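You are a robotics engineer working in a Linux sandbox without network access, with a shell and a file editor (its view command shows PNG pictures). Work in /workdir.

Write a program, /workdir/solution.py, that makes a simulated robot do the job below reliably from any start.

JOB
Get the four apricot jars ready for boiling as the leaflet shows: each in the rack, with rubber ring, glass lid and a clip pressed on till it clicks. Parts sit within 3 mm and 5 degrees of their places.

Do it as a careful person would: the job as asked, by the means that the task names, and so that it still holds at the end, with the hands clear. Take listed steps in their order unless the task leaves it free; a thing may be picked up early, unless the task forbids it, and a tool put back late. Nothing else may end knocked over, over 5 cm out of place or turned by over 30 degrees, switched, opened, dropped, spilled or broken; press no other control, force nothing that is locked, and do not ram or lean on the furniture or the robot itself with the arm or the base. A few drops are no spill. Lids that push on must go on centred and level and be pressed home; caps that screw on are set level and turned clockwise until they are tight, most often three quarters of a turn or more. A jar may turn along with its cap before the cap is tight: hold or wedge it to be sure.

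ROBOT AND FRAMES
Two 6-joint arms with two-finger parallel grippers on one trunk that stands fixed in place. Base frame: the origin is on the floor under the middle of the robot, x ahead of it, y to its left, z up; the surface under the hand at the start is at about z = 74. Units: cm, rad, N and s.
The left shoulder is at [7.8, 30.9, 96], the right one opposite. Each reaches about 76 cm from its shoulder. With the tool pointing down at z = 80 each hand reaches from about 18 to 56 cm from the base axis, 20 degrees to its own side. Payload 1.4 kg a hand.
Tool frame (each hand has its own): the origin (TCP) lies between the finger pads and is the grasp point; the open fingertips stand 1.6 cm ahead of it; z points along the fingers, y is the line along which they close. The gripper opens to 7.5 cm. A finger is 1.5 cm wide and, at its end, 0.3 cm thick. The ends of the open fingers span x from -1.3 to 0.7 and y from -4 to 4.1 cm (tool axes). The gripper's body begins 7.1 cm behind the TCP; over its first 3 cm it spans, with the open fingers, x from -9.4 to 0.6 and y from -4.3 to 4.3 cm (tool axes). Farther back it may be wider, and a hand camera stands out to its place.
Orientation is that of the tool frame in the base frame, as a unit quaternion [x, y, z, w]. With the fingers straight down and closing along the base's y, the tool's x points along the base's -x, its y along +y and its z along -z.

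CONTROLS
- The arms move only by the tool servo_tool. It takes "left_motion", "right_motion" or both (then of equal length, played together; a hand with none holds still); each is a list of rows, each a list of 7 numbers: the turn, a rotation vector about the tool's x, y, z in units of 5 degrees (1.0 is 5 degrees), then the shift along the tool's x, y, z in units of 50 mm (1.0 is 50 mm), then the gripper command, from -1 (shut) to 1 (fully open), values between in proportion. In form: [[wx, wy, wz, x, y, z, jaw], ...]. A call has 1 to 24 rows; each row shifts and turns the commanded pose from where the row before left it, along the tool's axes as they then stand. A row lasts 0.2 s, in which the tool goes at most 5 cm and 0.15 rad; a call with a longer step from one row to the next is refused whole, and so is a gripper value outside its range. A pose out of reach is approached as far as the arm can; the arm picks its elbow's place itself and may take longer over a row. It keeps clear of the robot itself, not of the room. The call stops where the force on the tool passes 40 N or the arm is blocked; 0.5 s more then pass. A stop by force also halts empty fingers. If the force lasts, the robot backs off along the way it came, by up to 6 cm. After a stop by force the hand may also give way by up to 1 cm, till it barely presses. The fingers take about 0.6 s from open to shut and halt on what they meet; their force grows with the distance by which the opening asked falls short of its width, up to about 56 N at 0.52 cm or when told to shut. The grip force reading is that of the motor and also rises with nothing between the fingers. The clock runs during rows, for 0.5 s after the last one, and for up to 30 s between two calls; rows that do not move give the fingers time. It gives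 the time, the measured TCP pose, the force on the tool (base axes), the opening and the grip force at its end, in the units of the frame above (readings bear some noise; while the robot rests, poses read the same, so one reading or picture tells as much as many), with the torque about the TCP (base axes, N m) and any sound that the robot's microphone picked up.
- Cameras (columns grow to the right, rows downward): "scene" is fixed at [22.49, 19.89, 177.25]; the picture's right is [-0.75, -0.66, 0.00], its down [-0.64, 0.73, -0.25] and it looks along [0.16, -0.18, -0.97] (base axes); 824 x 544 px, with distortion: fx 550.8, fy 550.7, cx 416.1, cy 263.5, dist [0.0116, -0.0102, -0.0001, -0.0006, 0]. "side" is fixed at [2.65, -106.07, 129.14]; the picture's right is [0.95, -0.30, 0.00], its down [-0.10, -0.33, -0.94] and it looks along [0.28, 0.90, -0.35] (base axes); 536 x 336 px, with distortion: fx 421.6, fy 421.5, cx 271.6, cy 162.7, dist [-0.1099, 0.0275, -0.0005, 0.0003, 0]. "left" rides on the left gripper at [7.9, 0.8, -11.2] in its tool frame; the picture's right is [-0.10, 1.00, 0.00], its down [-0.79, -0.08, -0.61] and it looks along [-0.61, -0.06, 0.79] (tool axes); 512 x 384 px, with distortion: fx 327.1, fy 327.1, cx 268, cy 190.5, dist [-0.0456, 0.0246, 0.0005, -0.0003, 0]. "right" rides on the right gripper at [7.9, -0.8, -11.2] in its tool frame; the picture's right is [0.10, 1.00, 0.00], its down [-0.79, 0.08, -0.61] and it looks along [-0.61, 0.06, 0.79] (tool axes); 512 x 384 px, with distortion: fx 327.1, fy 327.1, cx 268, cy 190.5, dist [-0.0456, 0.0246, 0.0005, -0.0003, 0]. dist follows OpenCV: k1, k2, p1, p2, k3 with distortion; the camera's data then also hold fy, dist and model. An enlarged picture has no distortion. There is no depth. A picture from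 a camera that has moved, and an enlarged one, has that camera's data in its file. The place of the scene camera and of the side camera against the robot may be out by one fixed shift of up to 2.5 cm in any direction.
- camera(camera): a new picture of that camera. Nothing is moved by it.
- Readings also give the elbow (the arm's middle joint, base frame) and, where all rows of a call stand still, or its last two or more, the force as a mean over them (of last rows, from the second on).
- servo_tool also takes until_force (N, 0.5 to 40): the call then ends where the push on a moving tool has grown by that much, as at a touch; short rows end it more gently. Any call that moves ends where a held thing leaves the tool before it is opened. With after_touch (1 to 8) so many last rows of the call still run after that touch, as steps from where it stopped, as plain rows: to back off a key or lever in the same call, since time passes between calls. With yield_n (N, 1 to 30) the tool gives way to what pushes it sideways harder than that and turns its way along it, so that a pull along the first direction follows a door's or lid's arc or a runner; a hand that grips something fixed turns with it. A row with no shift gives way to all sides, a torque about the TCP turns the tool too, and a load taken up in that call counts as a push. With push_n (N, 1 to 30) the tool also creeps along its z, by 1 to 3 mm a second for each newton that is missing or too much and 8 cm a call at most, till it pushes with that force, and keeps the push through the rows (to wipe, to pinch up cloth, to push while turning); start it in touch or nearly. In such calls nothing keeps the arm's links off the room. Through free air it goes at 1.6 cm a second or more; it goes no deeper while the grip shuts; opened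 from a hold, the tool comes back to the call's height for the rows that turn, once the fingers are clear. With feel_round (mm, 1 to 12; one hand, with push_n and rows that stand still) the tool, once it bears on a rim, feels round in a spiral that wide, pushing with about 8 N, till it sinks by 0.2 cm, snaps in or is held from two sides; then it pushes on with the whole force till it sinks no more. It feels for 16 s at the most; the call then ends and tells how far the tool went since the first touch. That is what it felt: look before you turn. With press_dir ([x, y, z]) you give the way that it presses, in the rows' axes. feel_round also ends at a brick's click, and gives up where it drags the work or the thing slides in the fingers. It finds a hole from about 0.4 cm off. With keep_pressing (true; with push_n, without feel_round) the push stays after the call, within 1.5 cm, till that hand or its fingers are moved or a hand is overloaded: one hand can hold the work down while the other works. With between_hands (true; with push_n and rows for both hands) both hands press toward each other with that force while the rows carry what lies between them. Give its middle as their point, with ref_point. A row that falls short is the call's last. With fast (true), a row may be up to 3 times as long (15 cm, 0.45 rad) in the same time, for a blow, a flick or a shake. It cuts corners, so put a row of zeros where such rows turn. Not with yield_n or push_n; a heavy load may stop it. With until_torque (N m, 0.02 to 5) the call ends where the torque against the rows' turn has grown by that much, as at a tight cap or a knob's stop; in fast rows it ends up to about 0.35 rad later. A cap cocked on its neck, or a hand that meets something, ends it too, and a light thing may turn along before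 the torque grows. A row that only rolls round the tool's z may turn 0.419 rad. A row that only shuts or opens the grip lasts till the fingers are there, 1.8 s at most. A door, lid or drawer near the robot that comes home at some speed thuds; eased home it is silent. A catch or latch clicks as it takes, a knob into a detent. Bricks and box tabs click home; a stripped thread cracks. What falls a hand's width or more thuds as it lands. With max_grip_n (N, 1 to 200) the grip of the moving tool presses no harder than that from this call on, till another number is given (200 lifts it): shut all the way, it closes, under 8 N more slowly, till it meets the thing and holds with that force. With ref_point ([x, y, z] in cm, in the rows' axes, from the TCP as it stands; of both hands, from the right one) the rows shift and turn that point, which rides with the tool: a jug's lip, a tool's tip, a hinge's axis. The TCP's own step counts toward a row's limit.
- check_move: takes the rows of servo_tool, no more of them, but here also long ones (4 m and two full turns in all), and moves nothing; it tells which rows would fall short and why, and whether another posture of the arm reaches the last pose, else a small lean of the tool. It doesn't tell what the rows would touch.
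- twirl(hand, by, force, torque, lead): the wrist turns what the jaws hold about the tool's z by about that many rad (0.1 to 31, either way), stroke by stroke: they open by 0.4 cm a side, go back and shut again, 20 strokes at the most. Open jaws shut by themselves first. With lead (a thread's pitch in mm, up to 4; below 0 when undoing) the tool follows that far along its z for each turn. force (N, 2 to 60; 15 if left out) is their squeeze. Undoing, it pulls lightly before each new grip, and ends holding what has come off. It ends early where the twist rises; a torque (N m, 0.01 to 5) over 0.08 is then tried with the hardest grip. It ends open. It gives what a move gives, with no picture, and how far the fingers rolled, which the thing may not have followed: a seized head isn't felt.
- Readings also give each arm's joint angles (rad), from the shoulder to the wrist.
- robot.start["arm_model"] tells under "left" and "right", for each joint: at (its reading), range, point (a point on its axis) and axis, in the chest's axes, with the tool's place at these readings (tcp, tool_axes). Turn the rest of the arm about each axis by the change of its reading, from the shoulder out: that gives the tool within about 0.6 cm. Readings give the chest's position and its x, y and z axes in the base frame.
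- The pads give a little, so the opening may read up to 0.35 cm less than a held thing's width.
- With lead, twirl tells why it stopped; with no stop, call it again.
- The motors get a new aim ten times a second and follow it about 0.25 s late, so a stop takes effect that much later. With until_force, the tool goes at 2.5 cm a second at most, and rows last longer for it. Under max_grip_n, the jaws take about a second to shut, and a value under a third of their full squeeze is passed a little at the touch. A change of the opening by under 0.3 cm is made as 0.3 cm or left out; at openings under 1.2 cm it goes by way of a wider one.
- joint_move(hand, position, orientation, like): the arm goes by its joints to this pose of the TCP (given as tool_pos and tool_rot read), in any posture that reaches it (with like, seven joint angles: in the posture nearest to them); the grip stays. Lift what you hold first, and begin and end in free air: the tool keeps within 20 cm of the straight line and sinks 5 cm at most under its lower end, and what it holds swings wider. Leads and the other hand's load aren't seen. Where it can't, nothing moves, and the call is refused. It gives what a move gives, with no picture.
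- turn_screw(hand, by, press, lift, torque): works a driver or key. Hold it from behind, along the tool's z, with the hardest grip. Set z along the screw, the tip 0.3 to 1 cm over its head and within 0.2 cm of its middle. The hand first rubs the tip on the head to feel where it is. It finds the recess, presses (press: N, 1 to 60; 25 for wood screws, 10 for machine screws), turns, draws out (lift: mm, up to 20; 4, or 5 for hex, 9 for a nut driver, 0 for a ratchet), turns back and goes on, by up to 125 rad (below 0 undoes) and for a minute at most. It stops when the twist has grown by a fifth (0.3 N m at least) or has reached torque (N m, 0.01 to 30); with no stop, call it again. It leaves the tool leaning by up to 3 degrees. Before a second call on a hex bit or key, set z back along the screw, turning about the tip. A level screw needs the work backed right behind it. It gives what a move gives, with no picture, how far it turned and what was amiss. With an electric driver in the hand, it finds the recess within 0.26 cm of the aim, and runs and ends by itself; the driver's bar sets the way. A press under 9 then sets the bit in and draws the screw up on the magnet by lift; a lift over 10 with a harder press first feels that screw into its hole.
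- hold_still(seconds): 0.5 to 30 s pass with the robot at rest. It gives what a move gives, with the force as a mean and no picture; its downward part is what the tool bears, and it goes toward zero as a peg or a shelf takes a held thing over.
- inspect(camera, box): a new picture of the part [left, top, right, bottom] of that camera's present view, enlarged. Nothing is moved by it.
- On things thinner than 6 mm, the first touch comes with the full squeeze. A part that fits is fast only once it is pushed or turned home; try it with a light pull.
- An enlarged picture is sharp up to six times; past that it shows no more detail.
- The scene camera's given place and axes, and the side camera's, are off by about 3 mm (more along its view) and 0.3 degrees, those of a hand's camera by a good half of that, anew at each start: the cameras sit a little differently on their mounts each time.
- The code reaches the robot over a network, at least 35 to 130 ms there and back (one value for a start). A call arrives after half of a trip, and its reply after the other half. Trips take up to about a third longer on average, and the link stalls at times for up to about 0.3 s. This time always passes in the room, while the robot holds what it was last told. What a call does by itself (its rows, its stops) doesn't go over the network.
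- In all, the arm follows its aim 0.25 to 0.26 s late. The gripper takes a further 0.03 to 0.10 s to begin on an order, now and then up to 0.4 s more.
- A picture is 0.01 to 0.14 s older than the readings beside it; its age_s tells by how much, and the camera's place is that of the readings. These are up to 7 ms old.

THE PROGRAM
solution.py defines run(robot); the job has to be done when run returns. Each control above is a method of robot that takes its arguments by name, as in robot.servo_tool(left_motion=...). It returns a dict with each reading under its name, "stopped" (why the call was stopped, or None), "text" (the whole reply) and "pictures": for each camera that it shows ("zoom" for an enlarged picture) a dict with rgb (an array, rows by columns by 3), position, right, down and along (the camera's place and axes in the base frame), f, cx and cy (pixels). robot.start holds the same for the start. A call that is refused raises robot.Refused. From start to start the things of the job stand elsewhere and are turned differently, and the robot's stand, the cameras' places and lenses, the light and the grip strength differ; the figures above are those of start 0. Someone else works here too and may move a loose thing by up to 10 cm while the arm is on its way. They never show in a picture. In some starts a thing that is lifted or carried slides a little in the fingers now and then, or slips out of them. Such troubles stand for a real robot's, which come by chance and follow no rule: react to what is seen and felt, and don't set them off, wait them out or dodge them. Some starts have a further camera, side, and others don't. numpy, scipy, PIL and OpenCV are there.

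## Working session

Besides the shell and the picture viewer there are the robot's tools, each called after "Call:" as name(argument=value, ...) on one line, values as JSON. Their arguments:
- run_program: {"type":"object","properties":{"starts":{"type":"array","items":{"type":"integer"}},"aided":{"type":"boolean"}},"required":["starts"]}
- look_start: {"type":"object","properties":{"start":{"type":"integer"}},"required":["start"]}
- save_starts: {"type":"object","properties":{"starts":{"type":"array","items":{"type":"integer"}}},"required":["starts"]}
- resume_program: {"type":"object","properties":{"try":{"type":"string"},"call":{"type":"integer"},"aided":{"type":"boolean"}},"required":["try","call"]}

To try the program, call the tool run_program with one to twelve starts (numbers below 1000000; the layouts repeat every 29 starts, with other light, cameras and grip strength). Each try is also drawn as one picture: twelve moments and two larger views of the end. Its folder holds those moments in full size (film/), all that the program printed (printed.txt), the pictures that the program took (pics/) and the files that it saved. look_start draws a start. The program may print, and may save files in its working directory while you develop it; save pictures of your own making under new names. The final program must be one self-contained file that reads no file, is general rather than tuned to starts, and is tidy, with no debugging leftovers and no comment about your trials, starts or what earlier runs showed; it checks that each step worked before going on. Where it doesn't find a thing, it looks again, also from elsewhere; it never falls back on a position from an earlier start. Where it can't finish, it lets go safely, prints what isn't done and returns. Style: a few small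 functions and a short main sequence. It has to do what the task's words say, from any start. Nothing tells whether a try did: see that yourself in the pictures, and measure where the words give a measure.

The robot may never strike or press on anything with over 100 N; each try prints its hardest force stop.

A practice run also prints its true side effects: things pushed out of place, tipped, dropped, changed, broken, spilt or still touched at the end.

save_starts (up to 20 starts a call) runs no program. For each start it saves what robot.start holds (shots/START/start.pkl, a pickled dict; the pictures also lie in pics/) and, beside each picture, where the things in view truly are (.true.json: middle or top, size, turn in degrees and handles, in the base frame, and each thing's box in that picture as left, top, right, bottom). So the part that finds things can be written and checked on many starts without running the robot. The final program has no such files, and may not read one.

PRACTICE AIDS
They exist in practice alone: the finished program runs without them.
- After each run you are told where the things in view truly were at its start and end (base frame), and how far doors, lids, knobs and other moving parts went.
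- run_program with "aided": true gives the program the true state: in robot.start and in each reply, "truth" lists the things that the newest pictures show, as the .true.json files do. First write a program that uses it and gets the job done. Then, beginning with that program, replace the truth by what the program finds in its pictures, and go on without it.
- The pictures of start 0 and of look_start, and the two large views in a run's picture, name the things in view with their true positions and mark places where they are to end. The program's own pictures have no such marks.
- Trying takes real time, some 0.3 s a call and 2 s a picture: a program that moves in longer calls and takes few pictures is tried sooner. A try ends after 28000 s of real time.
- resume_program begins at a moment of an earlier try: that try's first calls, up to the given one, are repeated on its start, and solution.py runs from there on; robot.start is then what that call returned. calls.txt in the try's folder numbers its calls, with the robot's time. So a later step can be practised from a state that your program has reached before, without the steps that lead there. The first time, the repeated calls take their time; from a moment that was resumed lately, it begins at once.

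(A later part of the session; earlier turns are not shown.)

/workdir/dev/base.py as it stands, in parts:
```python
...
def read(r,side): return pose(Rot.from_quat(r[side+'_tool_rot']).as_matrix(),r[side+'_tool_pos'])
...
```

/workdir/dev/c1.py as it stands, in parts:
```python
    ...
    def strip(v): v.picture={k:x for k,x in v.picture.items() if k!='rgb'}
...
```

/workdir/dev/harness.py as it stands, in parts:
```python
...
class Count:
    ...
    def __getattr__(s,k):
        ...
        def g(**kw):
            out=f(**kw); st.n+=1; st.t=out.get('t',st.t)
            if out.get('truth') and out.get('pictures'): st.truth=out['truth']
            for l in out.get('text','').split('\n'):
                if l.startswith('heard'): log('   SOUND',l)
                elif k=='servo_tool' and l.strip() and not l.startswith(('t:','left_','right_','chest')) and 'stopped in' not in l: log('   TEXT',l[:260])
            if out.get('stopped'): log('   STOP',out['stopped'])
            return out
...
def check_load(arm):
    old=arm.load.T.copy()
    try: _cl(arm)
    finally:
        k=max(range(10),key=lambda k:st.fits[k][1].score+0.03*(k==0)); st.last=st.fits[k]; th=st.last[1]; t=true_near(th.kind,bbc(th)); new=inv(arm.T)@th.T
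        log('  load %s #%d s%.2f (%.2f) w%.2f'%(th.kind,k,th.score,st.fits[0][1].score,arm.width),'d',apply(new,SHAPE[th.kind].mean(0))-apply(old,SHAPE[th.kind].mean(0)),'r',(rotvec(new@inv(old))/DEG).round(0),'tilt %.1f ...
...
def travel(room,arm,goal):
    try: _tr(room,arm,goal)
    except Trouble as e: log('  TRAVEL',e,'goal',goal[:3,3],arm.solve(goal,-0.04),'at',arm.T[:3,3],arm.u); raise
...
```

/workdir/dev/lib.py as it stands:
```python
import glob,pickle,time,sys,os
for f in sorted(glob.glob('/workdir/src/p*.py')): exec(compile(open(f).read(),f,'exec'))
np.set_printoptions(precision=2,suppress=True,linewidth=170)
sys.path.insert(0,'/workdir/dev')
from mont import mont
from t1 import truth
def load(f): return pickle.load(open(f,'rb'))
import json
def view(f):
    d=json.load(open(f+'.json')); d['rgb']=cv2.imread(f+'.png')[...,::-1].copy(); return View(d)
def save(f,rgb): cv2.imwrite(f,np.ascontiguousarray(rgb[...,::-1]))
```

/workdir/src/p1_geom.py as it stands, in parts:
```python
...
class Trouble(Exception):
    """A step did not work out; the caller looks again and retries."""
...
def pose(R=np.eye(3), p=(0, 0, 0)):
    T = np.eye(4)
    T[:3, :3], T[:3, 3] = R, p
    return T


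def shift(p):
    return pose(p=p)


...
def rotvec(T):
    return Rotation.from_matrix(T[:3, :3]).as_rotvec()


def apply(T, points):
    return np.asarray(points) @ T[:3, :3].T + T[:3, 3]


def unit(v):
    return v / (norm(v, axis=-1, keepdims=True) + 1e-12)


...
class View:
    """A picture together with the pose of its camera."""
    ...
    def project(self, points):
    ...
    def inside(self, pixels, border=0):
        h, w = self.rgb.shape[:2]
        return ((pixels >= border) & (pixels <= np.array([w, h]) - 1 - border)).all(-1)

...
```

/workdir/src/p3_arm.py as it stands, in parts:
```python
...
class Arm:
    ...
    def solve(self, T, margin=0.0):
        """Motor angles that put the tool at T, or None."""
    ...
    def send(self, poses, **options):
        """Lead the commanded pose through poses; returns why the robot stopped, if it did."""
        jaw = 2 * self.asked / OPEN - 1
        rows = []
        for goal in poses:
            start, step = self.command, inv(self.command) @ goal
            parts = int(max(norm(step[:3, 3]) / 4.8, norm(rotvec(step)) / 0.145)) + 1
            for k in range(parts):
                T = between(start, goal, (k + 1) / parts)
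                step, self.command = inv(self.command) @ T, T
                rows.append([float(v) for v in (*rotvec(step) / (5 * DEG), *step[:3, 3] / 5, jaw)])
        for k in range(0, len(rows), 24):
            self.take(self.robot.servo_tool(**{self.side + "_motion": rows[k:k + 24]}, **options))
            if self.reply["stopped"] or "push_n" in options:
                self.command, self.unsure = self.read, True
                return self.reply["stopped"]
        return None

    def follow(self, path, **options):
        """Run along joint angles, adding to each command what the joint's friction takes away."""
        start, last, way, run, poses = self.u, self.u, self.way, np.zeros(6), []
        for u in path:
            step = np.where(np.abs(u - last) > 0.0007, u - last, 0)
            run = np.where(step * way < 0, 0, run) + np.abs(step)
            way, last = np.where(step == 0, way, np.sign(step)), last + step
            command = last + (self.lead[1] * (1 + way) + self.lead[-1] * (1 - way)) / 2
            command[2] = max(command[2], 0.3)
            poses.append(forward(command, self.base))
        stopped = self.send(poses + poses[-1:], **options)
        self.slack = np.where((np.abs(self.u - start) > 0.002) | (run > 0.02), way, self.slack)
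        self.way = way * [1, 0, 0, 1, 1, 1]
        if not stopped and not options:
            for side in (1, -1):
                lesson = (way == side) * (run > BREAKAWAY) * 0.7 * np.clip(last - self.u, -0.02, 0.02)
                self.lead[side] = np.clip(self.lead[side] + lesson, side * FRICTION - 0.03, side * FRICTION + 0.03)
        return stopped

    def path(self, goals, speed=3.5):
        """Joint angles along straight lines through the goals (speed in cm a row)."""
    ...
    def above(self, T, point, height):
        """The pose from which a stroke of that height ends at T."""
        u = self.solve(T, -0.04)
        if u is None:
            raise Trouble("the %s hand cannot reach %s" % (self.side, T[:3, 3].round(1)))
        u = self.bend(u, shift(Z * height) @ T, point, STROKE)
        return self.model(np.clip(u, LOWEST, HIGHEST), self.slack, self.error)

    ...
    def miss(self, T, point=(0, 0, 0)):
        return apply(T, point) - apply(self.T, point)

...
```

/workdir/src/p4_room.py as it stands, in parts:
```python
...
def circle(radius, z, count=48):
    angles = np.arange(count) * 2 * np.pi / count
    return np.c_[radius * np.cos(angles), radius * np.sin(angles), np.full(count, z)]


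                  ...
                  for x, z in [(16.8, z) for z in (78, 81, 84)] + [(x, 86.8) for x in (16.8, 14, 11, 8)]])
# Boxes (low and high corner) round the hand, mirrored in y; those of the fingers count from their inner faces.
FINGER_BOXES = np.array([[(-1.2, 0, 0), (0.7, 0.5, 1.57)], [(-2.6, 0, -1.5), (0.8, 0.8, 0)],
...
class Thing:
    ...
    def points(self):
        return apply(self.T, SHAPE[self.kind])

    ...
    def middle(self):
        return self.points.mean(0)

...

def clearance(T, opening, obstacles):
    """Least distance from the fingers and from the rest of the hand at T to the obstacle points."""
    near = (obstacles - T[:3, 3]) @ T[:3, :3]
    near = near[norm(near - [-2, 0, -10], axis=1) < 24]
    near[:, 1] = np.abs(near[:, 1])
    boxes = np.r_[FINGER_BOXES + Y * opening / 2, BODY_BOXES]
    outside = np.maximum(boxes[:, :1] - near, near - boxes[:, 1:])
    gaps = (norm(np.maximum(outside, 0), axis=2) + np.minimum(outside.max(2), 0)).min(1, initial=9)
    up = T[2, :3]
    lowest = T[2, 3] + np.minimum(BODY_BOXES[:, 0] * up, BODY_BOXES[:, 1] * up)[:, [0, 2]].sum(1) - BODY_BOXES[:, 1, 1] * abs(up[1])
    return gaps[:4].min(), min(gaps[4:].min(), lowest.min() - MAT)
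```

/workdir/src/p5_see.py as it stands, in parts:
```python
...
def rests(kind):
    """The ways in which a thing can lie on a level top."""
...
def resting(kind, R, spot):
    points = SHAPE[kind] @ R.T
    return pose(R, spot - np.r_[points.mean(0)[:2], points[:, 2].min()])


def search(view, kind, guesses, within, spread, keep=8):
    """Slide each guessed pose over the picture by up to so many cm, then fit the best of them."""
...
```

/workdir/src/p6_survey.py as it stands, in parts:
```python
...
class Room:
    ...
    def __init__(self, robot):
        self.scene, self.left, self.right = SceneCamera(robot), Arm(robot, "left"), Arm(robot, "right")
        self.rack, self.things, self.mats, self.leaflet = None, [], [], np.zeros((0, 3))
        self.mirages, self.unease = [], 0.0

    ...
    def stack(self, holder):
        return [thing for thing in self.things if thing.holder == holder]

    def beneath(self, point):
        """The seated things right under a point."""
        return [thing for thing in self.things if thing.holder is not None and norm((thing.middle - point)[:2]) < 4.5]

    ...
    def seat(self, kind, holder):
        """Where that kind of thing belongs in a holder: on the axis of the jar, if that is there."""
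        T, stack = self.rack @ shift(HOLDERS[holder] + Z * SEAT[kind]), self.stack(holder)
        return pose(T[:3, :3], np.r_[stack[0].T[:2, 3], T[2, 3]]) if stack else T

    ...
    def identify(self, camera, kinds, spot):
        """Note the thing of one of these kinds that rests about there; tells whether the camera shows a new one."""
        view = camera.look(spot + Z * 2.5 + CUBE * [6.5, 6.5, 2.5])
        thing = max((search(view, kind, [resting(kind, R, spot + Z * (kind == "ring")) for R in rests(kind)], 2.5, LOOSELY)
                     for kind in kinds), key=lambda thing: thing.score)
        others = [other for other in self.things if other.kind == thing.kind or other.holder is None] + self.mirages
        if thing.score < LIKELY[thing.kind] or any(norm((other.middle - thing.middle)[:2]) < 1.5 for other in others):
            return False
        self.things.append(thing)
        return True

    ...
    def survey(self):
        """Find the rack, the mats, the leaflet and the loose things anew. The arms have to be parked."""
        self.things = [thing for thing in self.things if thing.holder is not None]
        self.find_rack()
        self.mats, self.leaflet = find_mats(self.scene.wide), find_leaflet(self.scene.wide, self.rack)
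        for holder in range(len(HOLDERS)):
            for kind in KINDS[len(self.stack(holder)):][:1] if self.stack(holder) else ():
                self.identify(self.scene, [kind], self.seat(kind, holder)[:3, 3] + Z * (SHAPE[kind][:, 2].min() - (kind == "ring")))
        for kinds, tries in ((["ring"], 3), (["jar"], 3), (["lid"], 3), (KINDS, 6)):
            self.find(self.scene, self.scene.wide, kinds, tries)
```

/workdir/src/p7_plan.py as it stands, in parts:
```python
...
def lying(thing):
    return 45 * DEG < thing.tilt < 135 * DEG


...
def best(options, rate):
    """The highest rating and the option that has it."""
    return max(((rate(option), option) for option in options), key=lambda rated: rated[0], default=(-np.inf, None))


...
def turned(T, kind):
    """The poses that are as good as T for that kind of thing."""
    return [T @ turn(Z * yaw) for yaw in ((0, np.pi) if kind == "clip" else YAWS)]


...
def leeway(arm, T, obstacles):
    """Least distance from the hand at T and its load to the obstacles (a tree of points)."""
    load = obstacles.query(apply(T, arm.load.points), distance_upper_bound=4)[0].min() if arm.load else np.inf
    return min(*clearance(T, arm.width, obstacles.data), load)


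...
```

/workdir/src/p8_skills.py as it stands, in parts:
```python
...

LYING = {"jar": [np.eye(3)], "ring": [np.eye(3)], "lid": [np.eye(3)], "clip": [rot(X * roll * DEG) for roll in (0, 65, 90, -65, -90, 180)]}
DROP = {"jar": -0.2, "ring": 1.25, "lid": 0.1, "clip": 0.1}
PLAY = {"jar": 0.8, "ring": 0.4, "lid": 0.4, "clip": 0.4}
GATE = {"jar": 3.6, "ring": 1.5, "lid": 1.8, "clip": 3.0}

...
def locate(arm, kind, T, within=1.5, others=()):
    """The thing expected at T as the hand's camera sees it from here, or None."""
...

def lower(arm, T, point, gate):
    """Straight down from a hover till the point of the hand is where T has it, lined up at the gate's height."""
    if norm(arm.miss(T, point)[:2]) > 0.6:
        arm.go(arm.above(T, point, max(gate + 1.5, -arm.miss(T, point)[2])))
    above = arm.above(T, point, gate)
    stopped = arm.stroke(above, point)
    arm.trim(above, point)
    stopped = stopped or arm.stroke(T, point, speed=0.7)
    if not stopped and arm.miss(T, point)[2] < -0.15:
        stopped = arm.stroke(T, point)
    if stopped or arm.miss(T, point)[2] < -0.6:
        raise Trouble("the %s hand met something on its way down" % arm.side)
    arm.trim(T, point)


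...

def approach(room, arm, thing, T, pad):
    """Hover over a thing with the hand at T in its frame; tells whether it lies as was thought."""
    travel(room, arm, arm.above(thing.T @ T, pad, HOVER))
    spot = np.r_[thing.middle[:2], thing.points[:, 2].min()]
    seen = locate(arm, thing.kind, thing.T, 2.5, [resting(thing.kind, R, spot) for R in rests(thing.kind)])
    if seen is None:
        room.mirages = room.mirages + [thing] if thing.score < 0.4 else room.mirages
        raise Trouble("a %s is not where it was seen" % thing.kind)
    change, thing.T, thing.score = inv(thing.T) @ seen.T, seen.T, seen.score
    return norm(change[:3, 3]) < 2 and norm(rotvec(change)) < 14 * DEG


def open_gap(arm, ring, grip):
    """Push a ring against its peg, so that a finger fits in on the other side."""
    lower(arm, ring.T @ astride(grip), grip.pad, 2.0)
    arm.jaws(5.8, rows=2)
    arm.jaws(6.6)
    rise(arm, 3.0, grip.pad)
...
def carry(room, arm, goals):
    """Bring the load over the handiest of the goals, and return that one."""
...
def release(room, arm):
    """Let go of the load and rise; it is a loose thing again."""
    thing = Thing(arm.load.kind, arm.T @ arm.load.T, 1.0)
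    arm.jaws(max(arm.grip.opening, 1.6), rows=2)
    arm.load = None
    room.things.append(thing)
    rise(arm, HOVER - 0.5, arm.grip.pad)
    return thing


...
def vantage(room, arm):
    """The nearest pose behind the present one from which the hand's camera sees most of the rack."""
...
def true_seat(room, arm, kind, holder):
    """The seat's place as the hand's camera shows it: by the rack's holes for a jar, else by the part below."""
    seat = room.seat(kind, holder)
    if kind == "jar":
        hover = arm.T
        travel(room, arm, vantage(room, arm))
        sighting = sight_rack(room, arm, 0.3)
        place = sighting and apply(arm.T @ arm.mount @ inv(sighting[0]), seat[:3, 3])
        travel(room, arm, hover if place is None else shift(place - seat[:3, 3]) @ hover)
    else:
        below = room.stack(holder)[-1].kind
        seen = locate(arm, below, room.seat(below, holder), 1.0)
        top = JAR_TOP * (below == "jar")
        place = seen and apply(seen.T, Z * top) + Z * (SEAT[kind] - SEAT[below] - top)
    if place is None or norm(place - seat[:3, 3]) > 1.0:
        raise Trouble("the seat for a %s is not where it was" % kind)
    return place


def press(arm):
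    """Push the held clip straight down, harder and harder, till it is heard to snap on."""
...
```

```bash
cd /workdir && cat > dev/ed.py <<'E'
def sub(f,a,b,n=1):
    f=f if '/' in f else __import__('glob').glob('/workdir/src/%s*.py'%f)[0]
    s=open(f).read(); assert a in s,(f,a); open(f,'w').write(s.replace(a,b,n))
def redo(f,name,new):
    """replace a top-level function (or method if name starts with 4 spaces)"""
    import re
    f=f if '/' in f else __import__('glob').glob('/workdir/src/%s*.py'%f)[0]
    s=open(f).read(); ind=name[:len(name)-len(name.lstrip())]
    a=re.search(r'^%sdef %s\('%(ind,name.strip()),s,re.M).start()
    m=re.search(r'\n\n+(?=%s)'%(r' {0,4}\S' if ind else r'\S'),s[a:])
    b=a+m.start()+1 if m else len(s)
    open(f,'w').write(s[:a]+new.lstrip('\n')+s[b:])
E
cd dev && python - <<'E'
from ed import *
sub('p3','''            if self.reply["stopped"] or "push_n" in options:
                self.command, self.unsure = self.read, True
                return self.reply["stopped"]
''','''            stopped = self.reply["stopped"] or "out of reach" in self.reply["text"]
            if stopped or "push_n" in options:
                self.command, self.unsure = self.read, True
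                return stopped
''')
sub('p3','''returns why the robot stopped, if it did."""''','''tells whether the robot stopped short."""''')
sub('p3','''                return stopped
        return None''','''                return stopped
        return False''')
sub('p4','''# Boxes (low''','''TRUNK = np.concatenate([TRUNK] + [circle(6.0, z, 16) + (7.8, y, 0) for y in (-30.9, 30.9) for z in np.arange(89, 105, 2.5)])
# Boxes (low''')
sub('p4','''def clearance(''','''def clash(thing, other):
    """Whether two things would have to share their room, so that one of them is an illusion."""
    apart = thing.middle - other.middle
    if other.holder is not None and thing.kind != other.kind and apart[2] > -1:
        return False
    return norm(apart[:2]) < 1.5 + sum(part.kind != "clip" for part in (thing, other))


def clearance(''')
sub('p6','''        others = [other for other in self.things if other.kind == thing.kind or other.holder is None] + self.mirages
        if thing.score < LIKELY[thing.kind] or any(norm((other.middle - thing.middle)[:2]) < 1.5 for other in others):
''','''        if thing.score < LIKELY[thing.kind] or any(clash(thing, other) for other in self.things + self.mirages):
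''')
sub('p6','''            for kind in KINDS[len(self.stack(holder)):][:1] if self.stack(holder) else ():
                self.identify(self.scene, [kind], self.seat(kind, holder)[:3, 3] + Z * (SHAPE[kind][:, 2].min() - (kind == "ring")))
''','''            kind = self.due(holder)
            if kind and holder in self.touched:
                self.identify(self.scene, [kind], self.seat(kind, holder)[:3, 3] + Z * (SHAPE[kind][:, 2].min() - (kind == "ring")))
        self.touched = set()
''')
sub('p6','''    def beneath(self''','''    def due(self, holder):
        """The kind of thing that comes next in a holder; None when it is complete."""
        return (*KINDS, None)[len(self.stack(holder))]

    def beneath(self''')
sub('p6',"self.mirages, self.unease = [], 0.0","self.mirages, self.touched, self.unease = [], set(), 0.0")
sub('p6',"        self.touched = set()\n","")
redo('p8','vantage','')
sub('p8','''def lower(''','''def vantage(room, arm, hover, points, share):
    """The nearest pose behind a hover from which the hand's camera sees that share of the points."""
    ahead, obstacles = unit((hover @ arm.mount)[:3, 2] * [1, 1, 0]), cKDTree(room.obstacles())

    def rate(T):
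        view, way = View(arm.wide.picture, T @ arm.mount), norm(T - hover)
        free = way == 0 or arm.solve(T, 0.03) is not None and leeway(arm, T, obstacles) > 1.2
        return min(view.inside(view.project(points), 8).mean(), share) - 0.015 * way - (not free)

    return best([shift(Z * up - ahead * back) @ hover for back in range(0, 21, 2) for up in (0, 4)], rate)[1]


def lower(''')
redo('p8','approach','''
def approach(room, arm, thing, T, pad):
    """Hover over a thing with the hand at T in its frame; tells whether it lies as was thought."""
    travel(room, arm, vantage(room, arm, arm.above(thing.T @ T, pad, HOVER), thing.points, IN_VIEW[thing.kind]))
    spot = np.r_[thing.middle[:2], thing.points[:, 2].min()]
    others = [Thing(thing.kind, resting(thing.kind, R, spot)) for R in rests(thing.kind)]
    seen = locate(arm, thing.kind, thing.T, 2.5, [other.T for other in others if thing.kind == "clip" or lying(other) == lying(thing)])
    if seen is None or any(clash(seen, other) for other in room.things if other is not thing):
        room.mirages = room.mirages + [thing] if thing.score < 0.3 else room.mirages
        raise Trouble("a %s is not where it was seen" % thing.kind)
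    change, thing.T, thing.score = inv(thing.T) @ seen.T, seen.T, seen.score
    for holder in room.touched:
        if room.due(holder) == thing.kind != "clip" and sits(thing, room.seat(thing.kind, holder), 0.7):
            thing.T, thing.holder = room.seat(thing.kind, holder), holder
            return False
    return norm(change[:3, 3]) < 2 and norm(rotvec(change)) < 14 * DEG
''')
sub('p8','''def approach(''','''def sits(thing, seat, play):
    """Whether a thing is level and down in its seat, and no farther than play from its middle."""
    off = thing.middle - Thing(thing.kind, seat).middle
    return norm(off[:2]) < play and abs(off[2]) < 0.45 and thing.tilt < 4.5 * DEG


def approach(''')
sub('p8','''PLAY = {"jar": 0.8, "ring": 0.4, "lid": 0.4, "clip": 0.4}
''','''IN_VIEW = {"jar": 0.75, "ring": 1.0, "lid": 1.0, "clip": 1.0}
''')
sub('p8',"vantage(room, arm))","vantage(room, arm, hover, apply(room.rack, DISC), 0.6))")
redo('p8','install','''
def seat_load(room, arm, holder):
    """Bring the load down into its seat, a clip till it snaps on; returns its pose there."""
    kind = arm.load.kind
    goal = carry(room, arm, turned(room.seat(kind, holder), kind))
    goal = pose(goal[:3, :3], true_seat(room, arm, kind, holder))
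    room.touched.add(holder)
    lower(arm, shift(Z * DROP[kind]) @ goal @ inv(arm.load.T), arm.load.T[:3, 3], GATE[kind])
    if kind == "clip" and not press(arm):
        raise Trouble("a clip did not snap on")
    return goal


def install(room, arm, holder):
    """Put the load in its seat and check that it sits there."""
    goal = seat_load(room, arm, holder)
    thing = release(room, arm)
    lookout = vantage(room, arm, arm.T, thing.points, IN_VIEW[thing.kind])
    if norm(arm.miss(lookout)) > 0:
        travel(room, arm, lookout)
    seen = locate(arm, thing.kind, goal)
    if thing.kind != "clip" and not (seen and sits(seen, goal, 0.8 if thing.kind == "jar" else 0.4)):
        raise Trouble("a %s does not sit right" % thing.kind)
    thing.T, thing.holder = room.seat(thing.kind, holder), holder
''')
sub('p8','''            arm.load = None
        if arm.load:
''','''            arm.load = None
        if arm.load:
            with contextlib.suppress(Trouble):
                check_load(arm)
''')
sub('p8','''LYING = {"jar": [np.eye(3)],''','''LYING = {"jar": [np.eye(3), rot(Y * np.pi / 2), rot(X * np.pi / 2)],''')
sub('/workdir/dev/harness.py',"""and 'stopped in' not in l:""","""and 'stopped in' not in l and 'joints allow' not in l:""")
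E
grep -n "^$" -A0 ../src/p8_skills.py | head -0; python -c "import harness"; cd ..; cat > solution.py <<'E'
import os; os.environ['OMP_NUM_THREADS']='1'; os.environ['OPENBLAS_NUM_THREADS']='1'
import sys; sys.path.insert(0,'/workdir/dev')
import harness
def run(robot): harness.run(robot,most=2)
E
sed -n '/^def true_seat/,/^def press/p' src/p8_skills.py
```

```text
def true_seat(room, arm, kind, holder):
    """The seat's place as the hand's camera shows it: by the rack's holes for a jar, else by the part below."""
    seat = room.seat(kind, holder)
    if kind == "jar":
        hover = arm.T
        travel(room, arm, vantage(room, arm, hover, apply(room.rack, DISC), 0.6))
        sighting = sight_rack(room, arm, 0.3)
        place = sighting and apply(arm.T @ arm.mount @ inv(sighting[0]), seat[:3, 3])
        travel(room, arm, hover if place is None else shift(place - seat[:3, 3]) @ hover)
    else:
        below = room.stack(holder)[-1].kind
        seen = locate(arm, below, room.seat(below, holder), 1.0)
        top = JAR_TOP * (below == "jar")
        place = seen and apply(seen.T, Z * top) + Z * (SEAT[kind] - SEAT[below] - top)
    if place is None or norm(place - seat[:3, 3]) > 1.0:
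        raise Trouble("the seat for a %s is not where it was" % kind)
    return place


def press(arm):
```

Call:
run_program(starts=[1,7,8], aided=true)

```text
start 1: the program ran to its end; ended at 668 s after 510 calls; force stops 1, the hardest at 48 N; side effects: boil lid3 is still touched; picture: runs/030_start1/film.png
truly, at the start (base frame, cm): boiling rack middle [48.2, 18.2, 76.4], turned -88.0 degrees; apricot jar middle [28.0, 39.1, 78.7], turned 109.0 degrees; rubber ring middle [33.8, 48.5, 75.9], turned -90.0 degrees; glass lid middle [31.2, 4.0, 75.1], turned 92.0 degrees; apricot jar middle [41.6, 38.7, 79.0], turned -90.0 degrees; rubber ring middle [41.6, 48.5, 75.9], turned -90.0 degrees; glass lid middle [41.5, -0.6, 75.4], turned -90.0 degrees; apricot jar middle [49.4, 38.7, 79.0], turned -90.0 degrees; rubber ring middle [49.4, 48.5, 75.9], turned -90.0 degrees; glass lid middle [49.3, -0.6, 75.4], turned -90.0 degrees; apricot jar middle [57.2, 38.7, 79.0], turned -90.0 degrees; rubber ring middle [57.2, 48.5, 75.9], turned -90.0 degrees; glass lid middle [58.6, -0.8, 75.4], turned -84.0 degrees; spring clip middle [38.7, -9.9, 75.6], turned -18.0 degrees; spring clip middle [40.9, -16.5, 75.3], turned 19.0 degrees; spring clip middle [63.0, -12.0, 75.3], turned 167.0 degrees
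truly, at the end (base frame, cm): boiling rack middle [48.3, 18.2, 76.4], turned -88.0 degrees; apricot jar middle [35.2, 23.0, 78.2], turned 160.0 degrees; rubber ring middle [35.2, 23.0, 81.6], turned -107.0 degrees; glass lid middle [53.0, 23.4, 83.3], turned 137.0 degrees; apricot jar middle [53.0, 23.3, 79.1], turned -120.0 degrees; rubber ring middle [43.5, 13.0, 82.5], turned -130.0 degrees; glass lid middle [53.5, 13.5, 83.3], turned -68.0 degrees; apricot jar middle [43.6, 13.0, 79.1], turned -139.0 degrees; rubber ring middle [53.0, 23.4, 82.5], turned -109.0 degrees; glass lid middle [43.5, 13.1, 83.3], turned -144.0 degrees; apricot jar middle [53.6, 13.5, 79.1], turned -111.0 degrees; rubber ring middle [53.6, 13.5, 82.5], turned -115.0 degrees; glass lid middle [42.6, 23.3, 90.2], turned -105.0 degrees; spring clip middle [38.8, -9.9, 75.6], turned -18.0 degrees; spring clip middle [40.9, -16.5, 75.3], turned 19.0 degrees; spring clip middle [63.1, -11.9, 75.3], turned 167.0 degrees

start 7: the program ran to its end; ended at 775 s after 577 calls; force stops 0; side effects: boil clip0 is still touched; picture: runs/030_start7/film.png
truly, at the start (base frame, cm): boiling rack middle [51.4, 17.1, 76.4], turned -90.0 degrees; apricot jar middle [33.8, 38.7, 79.0], turned -90.0 degrees; rubber ring middle [33.8, 48.5, 75.9], turned -90.0 degrees; glass lid middle [33.8, -0.5, 75.4], turned -90.0 degrees; apricot jar middle [41.6, 38.7, 79.0], turned -90.0 degrees; rubber ring middle [41.6, 48.5, 75.9], turned -90.0 degrees; glass lid middle [41.6, -0.5, 75.4], turned -90.0 degrees; apricot jar middle [49.4, 38.7, 79.0], turned -90.0 degrees; rubber ring middle [49.4, 48.5, 75.9], turned -90.0 degrees; glass lid middle [49.4, -0.5, 75.4], turned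 -90.0 degrees; apricot jar middle [62.7, 40.1, 78.7], turned -15.0 degrees; rubber ring middle [57.2, 48.5, 75.9], turned -90.0 degrees; glass lid middle [58.3, -4.4, 75.4], turned 5.0 degrees; spring clip middle [40.2, -27.8, 74.8], turned -8.0 degrees; spring clip middle [48.5, -9.1, 75.6], turned -2.0 degrees; spring clip middle [35.6, -20.3, 74.8], turned -70.0 degrees
truly, at the end (base frame, cm): boiling rack middle [51.4, 17.1, 76.4], turned -90.0 degrees; apricot jar middle [46.3, 12.3, 79.1], turned -125.0 degrees; rubber ring middle [46.5, 22.0, 82.5], turned -107.0 degrees; glass lid middle [56.2, 22.2, 83.3], turned -80.0 degrees; apricot jar middle [56.5, 12.3, 79.1], turned -121.0 degrees; rubber ring middle [46.3, 12.2, 82.5], turned -124.0 degrees; glass lid middle [56.6, 12.3, 83.3], turned -91.0 degrees; apricot jar middle [56.3, 22.1, 79.1], turned -106.0 degrees; rubber ring middle [56.3, 22.1, 82.5], turned -106.0 degrees; glass lid middle [46.4, 22.1, 83.3], turned -137.0 degrees; apricot jar middle [46.4, 22.0, 79.1], turned -30.0 degrees; rubber ring middle [56.5, 12.3, 82.5], turned -132.0 degrees; glass lid middle [46.3, 12.3, 83.3], turned -12.0 degrees; spring clip middle [38.9, -10.4, 77.2], turned 106.0 degrees; spring clip middle [48.5, -8.4, 75.6], turned -1.0 degrees; spring clip middle [34.0, -20.5, 74.8], turned -151.0 degrees

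start 8: the program ran to its end; ended at 453 s after 332 calls; force stops 0; side effects: boil jar2 is still touched; picture: runs/030_start8/film.png
truly, at the start (base frame, cm): boiling rack middle [51.8, 12.5, 76.4], turned -90.0 degrees; apricot jar middle [32.8, 34.9, 79.0], turned -94.0 degrees; rubber ring middle [33.5, 44.6, 75.9], turned -94.0 degrees; glass lid middle [30.8, -2.7, 75.3], turned -156.0 degrees; apricot jar middle [40.6, 34.3, 79.0], turned -94.0 degrees; rubber ring middle [41.3, 44.1, 75.9], turned -94.0 degrees; glass lid middle [40.4, -6.3, 75.4], turned -89.0 degrees; apricot jar middle [48.4, 33.8, 79.0], turned -94.0 degrees; rubber ring middle [49.1, 43.5, 75.9], turned -94.0 degrees; glass lid middle [48.2, -6.2, 75.4], turned -89.0 degrees; apricot jar middle [65.9, 40.2, 78.2], turned 178.0 degrees; rubber ring middle [56.9, 43.0, 75.9], turned -94.0 degrees; glass lid middle [66.6, -12.1, 74.6], turned 104.0 degrees; spring clip middle [36.8, -13.7, 75.6], turned 121.0 degrees; spring clip middle [40.8, -21.9, 75.5], turned -118.0 degrees; spring clip middle [44.4, -14.1, 75.6], turned 150.0 degrees
truly, at the end (base frame, cm): boiling rack middle [51.7, 12.5, 76.4], turned -90.0 degrees; apricot jar middle [56.8, 7.6, 79.1], turned -119.0 degrees; rubber ring middle [33.6, 44.4, 75.9], turned -95.0 degrees; glass lid middle [30.8, -2.7, 75.3], turned -156.0 degrees; apricot jar middle [46.8, 7.5, 79.1], turned -118.0 degrees; rubber ring middle [41.4, 43.7, 75.9], turned -95.0 degrees; glass lid middle [40.4, -6.3, 75.4], turned -89.0 degrees; apricot jar middle [56.8, 17.4, 79.1], turned -97.0 degrees; rubber ring middle [56.8, 7.6, 82.5], turned -140.0 degrees; glass lid middle [48.2, -6.2, 75.4], turned -89.0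 degrees; apricot jar middle [46.7, 17.6, 79.1], turned 160.0 degrees; rubber ring middle [56.8, 17.3, 82.5], turned -110.0 degrees; glass lid middle [66.6, -12.1, 74.6], turned 104.0 degrees; spring clip middle [36.8, -13.7, 75.6], turned 121.0 degrees; spring clip middle [40.8, -21.9, 75.5], turned -118.0 degrees; spring clip middle [44.4, -14.1, 75.6], turned 150.0 degrees
```

```bash
cd /workdir; cat > dev/lg.sh <<'E'
#!/bin/bash
# lg.sh run start [from-pattern]
f=/workdir/runs/$1_start$2/log.txt
grep -v "^  File\|^    [a-z~^]\|^     " $f | awk -v p="${3:-.}" 'f||$0~p{f=1;print}' | sed 's/\[ */[/g; s/  */ /g; s/ \]/]/g' | cut -c1-200
E
chmod +x dev/lg.sh; for s in 1 7 8; do echo == $s; grep "DONE jar\|TROUBLE\|TEXT\|STOP\|END" runs/030_start$s/log.txt | cut -c1-200; done; dev/lg.sh 030 8 "PLAN ring"
```

```text
== 1
  89   DONE jar true off [ 0.01 -0.   -0.  ] tilt 0 yaw 
 114   DONE jar true off [ 0.1   0.01 -0.  ] tilt 0 yaw 
 148   DONE jar true off [ 0.1  -0.01 -0.  ] tilt 0 yaw 
 174   DONE jar true off [ 0.09  0.   -0.  ] tilt 0 yaw 
 434 TROUBLE/PRINT a lid has slipped in the fingers
 468 TROUBLE/PRINT a lid has slipped in the fingers
 473    TEXT stops so far: 1, the hardest at 48 N
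 473    STOP stopped in row 6 (left hand): the force on the tool passed its limit at 48 N (the readings are from after the stop); the commanded pose is now the measured one
 474    TEXT stops so far: 1, the hardest at 48 N
 475    TEXT stops so far: 1, the hardest at 48 N
 477    TEXT stops so far: 1, the hardest at 48 N
 478    TEXT stops so far: 1, the hardest at 48 N
 490    TEXT stops so far: 1, the hardest at 48 N
 491    TEXT stops so far: 1, the hardest at 48 N
 492    TEXT stops so far: 1, the hardest at 48 N
 494    TEXT stops so far: 1, the hardest at 48 N
 495    TEXT stops so far: 1, the hardest at 48 N
 496    TEXT stops so far: 1, the hardest at 48 N
 497    TEXT stops so far: 1, the hardest at 48 N
 498    TEXT stops so far: 1, the hardest at 48 N
 499    TEXT stops so far: 1, the hardest at 48 N
 500    TEXT stops so far: 1, the hardest at 48 N
 501    TEXT stops so far: 1, the hardest at 48 N
 502    TEXT stops so far: 1, the hardest at 48 N
 503    TEXT stops so far: 1, the hardest at 48 N
 504    TEXT stops so far: 1, the hardest at 48 N
 505    TEXT stops so far: 1, the hardest at 48 N
 506    TEXT stops so far: 1, the hardest at 48 N
 507    TEXT stops so far: 1, the hardest at 48 N
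 508    TEXT stops so far: 1, the hardest at 48 N
 510 TROUBLE/PRINT the seat for a lid is not where it was
 510 END t 667 cpu 42 wall 880
 510 END t 667 cpu 42 wall 880
== 7
  89   DONE jar true off [ 0.02  0.02 -0.  ] tilt 0 yaw 
 119   DONE jar true off [-0.12  0.02 -0.  ] tilt 0 yaw 
 150   DONE jar true off [ 0.02  0.08 -0.  ] tilt 0 yaw 
 186   DONE jar true off [-0.12  0.08 -0.  ] tilt 0 yaw 
 485 TROUBLE/PRINT the left hand has no clear way
 535 TROUBLE/PRINT a clip is not where it was seen
 577 TROUBLE/PRINT the right hand met something on its way down
 577 END t 775 cpu 46 wall 996
 577 END t 775 cpu 46 wall 996
== 8
  88   DONE jar true off [-0.16 -0.16 -0.  ] tilt 0 yaw 
 105 TROUBLE/PRINT the left hand cannot reach [56.6 18.5 87.9]
 162   DONE jar true off [-0.04 -0.05 -0.  ] tilt 0 yaw 
 191   DONE jar true off [-0.04  0.06 -0.  ] tilt 0 yaw 
 222   DONE jar true off [-0.04  0.16 -0.  ] tilt 0 yaw 
 295 TROUBLE/PRINT a ring does not sit right
 332 TROUBLE/PRINT the left hand met something on its way down
 332 END t 453 cpu 35 wall 623
 332 END t 453 cpu 35 wall 623
 222 PLAN ring 0 left [47.9 44.3 75.9] tilt 0 yaw 8 lean 26 r9.6 to [55.9 8.3 82.6] yaw -36 lean 26 t 322 cpu 26
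 225 see approach ring s0.65 d [-0.02 0.37 -0.16] r2 tilt 0.3 err [-0.25 0.41 -0.13] T 0 
 231 lowered miss [-0.03 0.02 -0.04] [-0.8 0.1 0.1] F [-0.8, -1.4, -0.1]
 238 see open_gap ring s0.61 d [-0.12 -0.31 -0.01] r3 tilt 0.7 err [-0.37 0.5 -0.15] T 0 
 241 lowered miss [0.01 0.04 -0.02] [3.1 -0.7 -0.1] F [-3.6, -1.7, 1.7]
 242 hold left 0.51 miss [-0.14 -0.05 -0.03]
 245 load ring #0 s0.51 (0.51) w0.54 d [-0.26 -0.09 0.15] r [-1. -0. -1.] tilt 5.8 err [-0.13 0.29 -1.09] T 7
 246 see true_seat jar s0.45 d [0.44 -0.19 -0.2] r2 tilt 0.6 err [0.55 -0.02 -0.2] T 0 
 246 seat d [0.37 -0.15 -0.2]
 257 lowered miss [-0.28 0.14 -0.51] [-0.3 2.8 0.2] F [2.4, -1.7, 0.7]
 260 see install ring s0.54 d [0.24 0.16 0.38] r2 tilt 0.6 err [0.66 -0.04 0.23] T 0 
 260 DONE ring true off [0. 0. 3.4] tilt 0 yaw 
 260 PLAN ring 2 left [55.7 43.8 75.9] tilt 0 yaw -4 lean 20 r9.7 to [55.8 18.3 82.6] yaw -18 lean 20 t 369 cpu 28
 263 see approach ring s0.60 d [0.08 0.05 -0.17] r3 tilt 0.3 err [-0.16 0.41 -0.16] T 0 
 270 lowered miss [0.06 -0. 0.02] [-1.2 -0.7 -0.] F [1.5, 0.4, -0.9]
 277 see open_gap ring s0.57 d [-0.05 -0.43 0.02] r2 tilt 0.4 err [-0.21 0.47 -0.15] T 0 
 282 lowered miss [0.02 -0.01 -0.25] [2.7 0.3 0.3] F [-2.3, -0.4, -0.3]
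 283 hold left 0.54 miss [0.06 -0.03 -0.24]
 286 load ring #0 s0.51 (0.51) w0.54 d [-0.14 -0.06 0.09] r [-1. -0. -2.] tilt 4.2 err [0.41 0.18 -0.11] T 4
 287 see true_seat jar s0.50 d [0.39 0.11 -0.04] r6 tilt 0.7 err [0.39 0.2 -0.04] T 0 
 287 seat d [0.32 0.19 -0.04]
 292 lowered miss [-0.06 -0.03 -0.12] [-1.3 1.7 -0.3] F [-0.6, 0.7, 1.0]
 295 see install ring s0.49 d [0.08 -0.02 0.45] r8 tilt 7.7 err [0.44 0.22 -0.04] T 8 
 295 TROUBLE/PRINT a ring does not sit right
 301 rack [50.82 13.21 74.9] 90.6 [-0.98 0.71 0.]
 303 id ring False s0.15 [44.67 8.83 83.16] tilt 17
 305 id ring False s0.16 [44.64 18.31 83.22] tilt 19
 312 id clip False s0.17 [46.86 44.39 76.29] tilt 72
 313 id clip False s0.18 [56.03 41.42 75.62] tilt 93
 316 SURVEY [('jar', 0, 0), ('ring', 3, 0), ('lid', 4, 0), ('clip', 4, 0)]
 316 PLAN ring 2 left [55.8 18.3 82.6] tilt 8 yaw -17 lean 24 r9.6 to [55.8 18.3 82.6] yaw -17 lean 32 t 422 cpu 35
 319 see approach ring s0.48 d [0.24 0.16 0.26] r1 tilt 7.8 err [0.36 0.24 -0.17] T 8 
 321 lowered miss [0.05 0.03 0.06] [0.7 0.4 -0.1] F [-3.1, 1.0, 1.0]
 328 see open_gap ring s0.50 d [-0.18 -0.16 -0.42] r8 tilt 0.4 err [0.18 0.18 -0.09] T 0 
 332 TROUBLE/PRINT the left hand met something on its way down
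 332 END t 453 cpu 35 wall 623
 332 END t 453 cpu 35 wall 623
```

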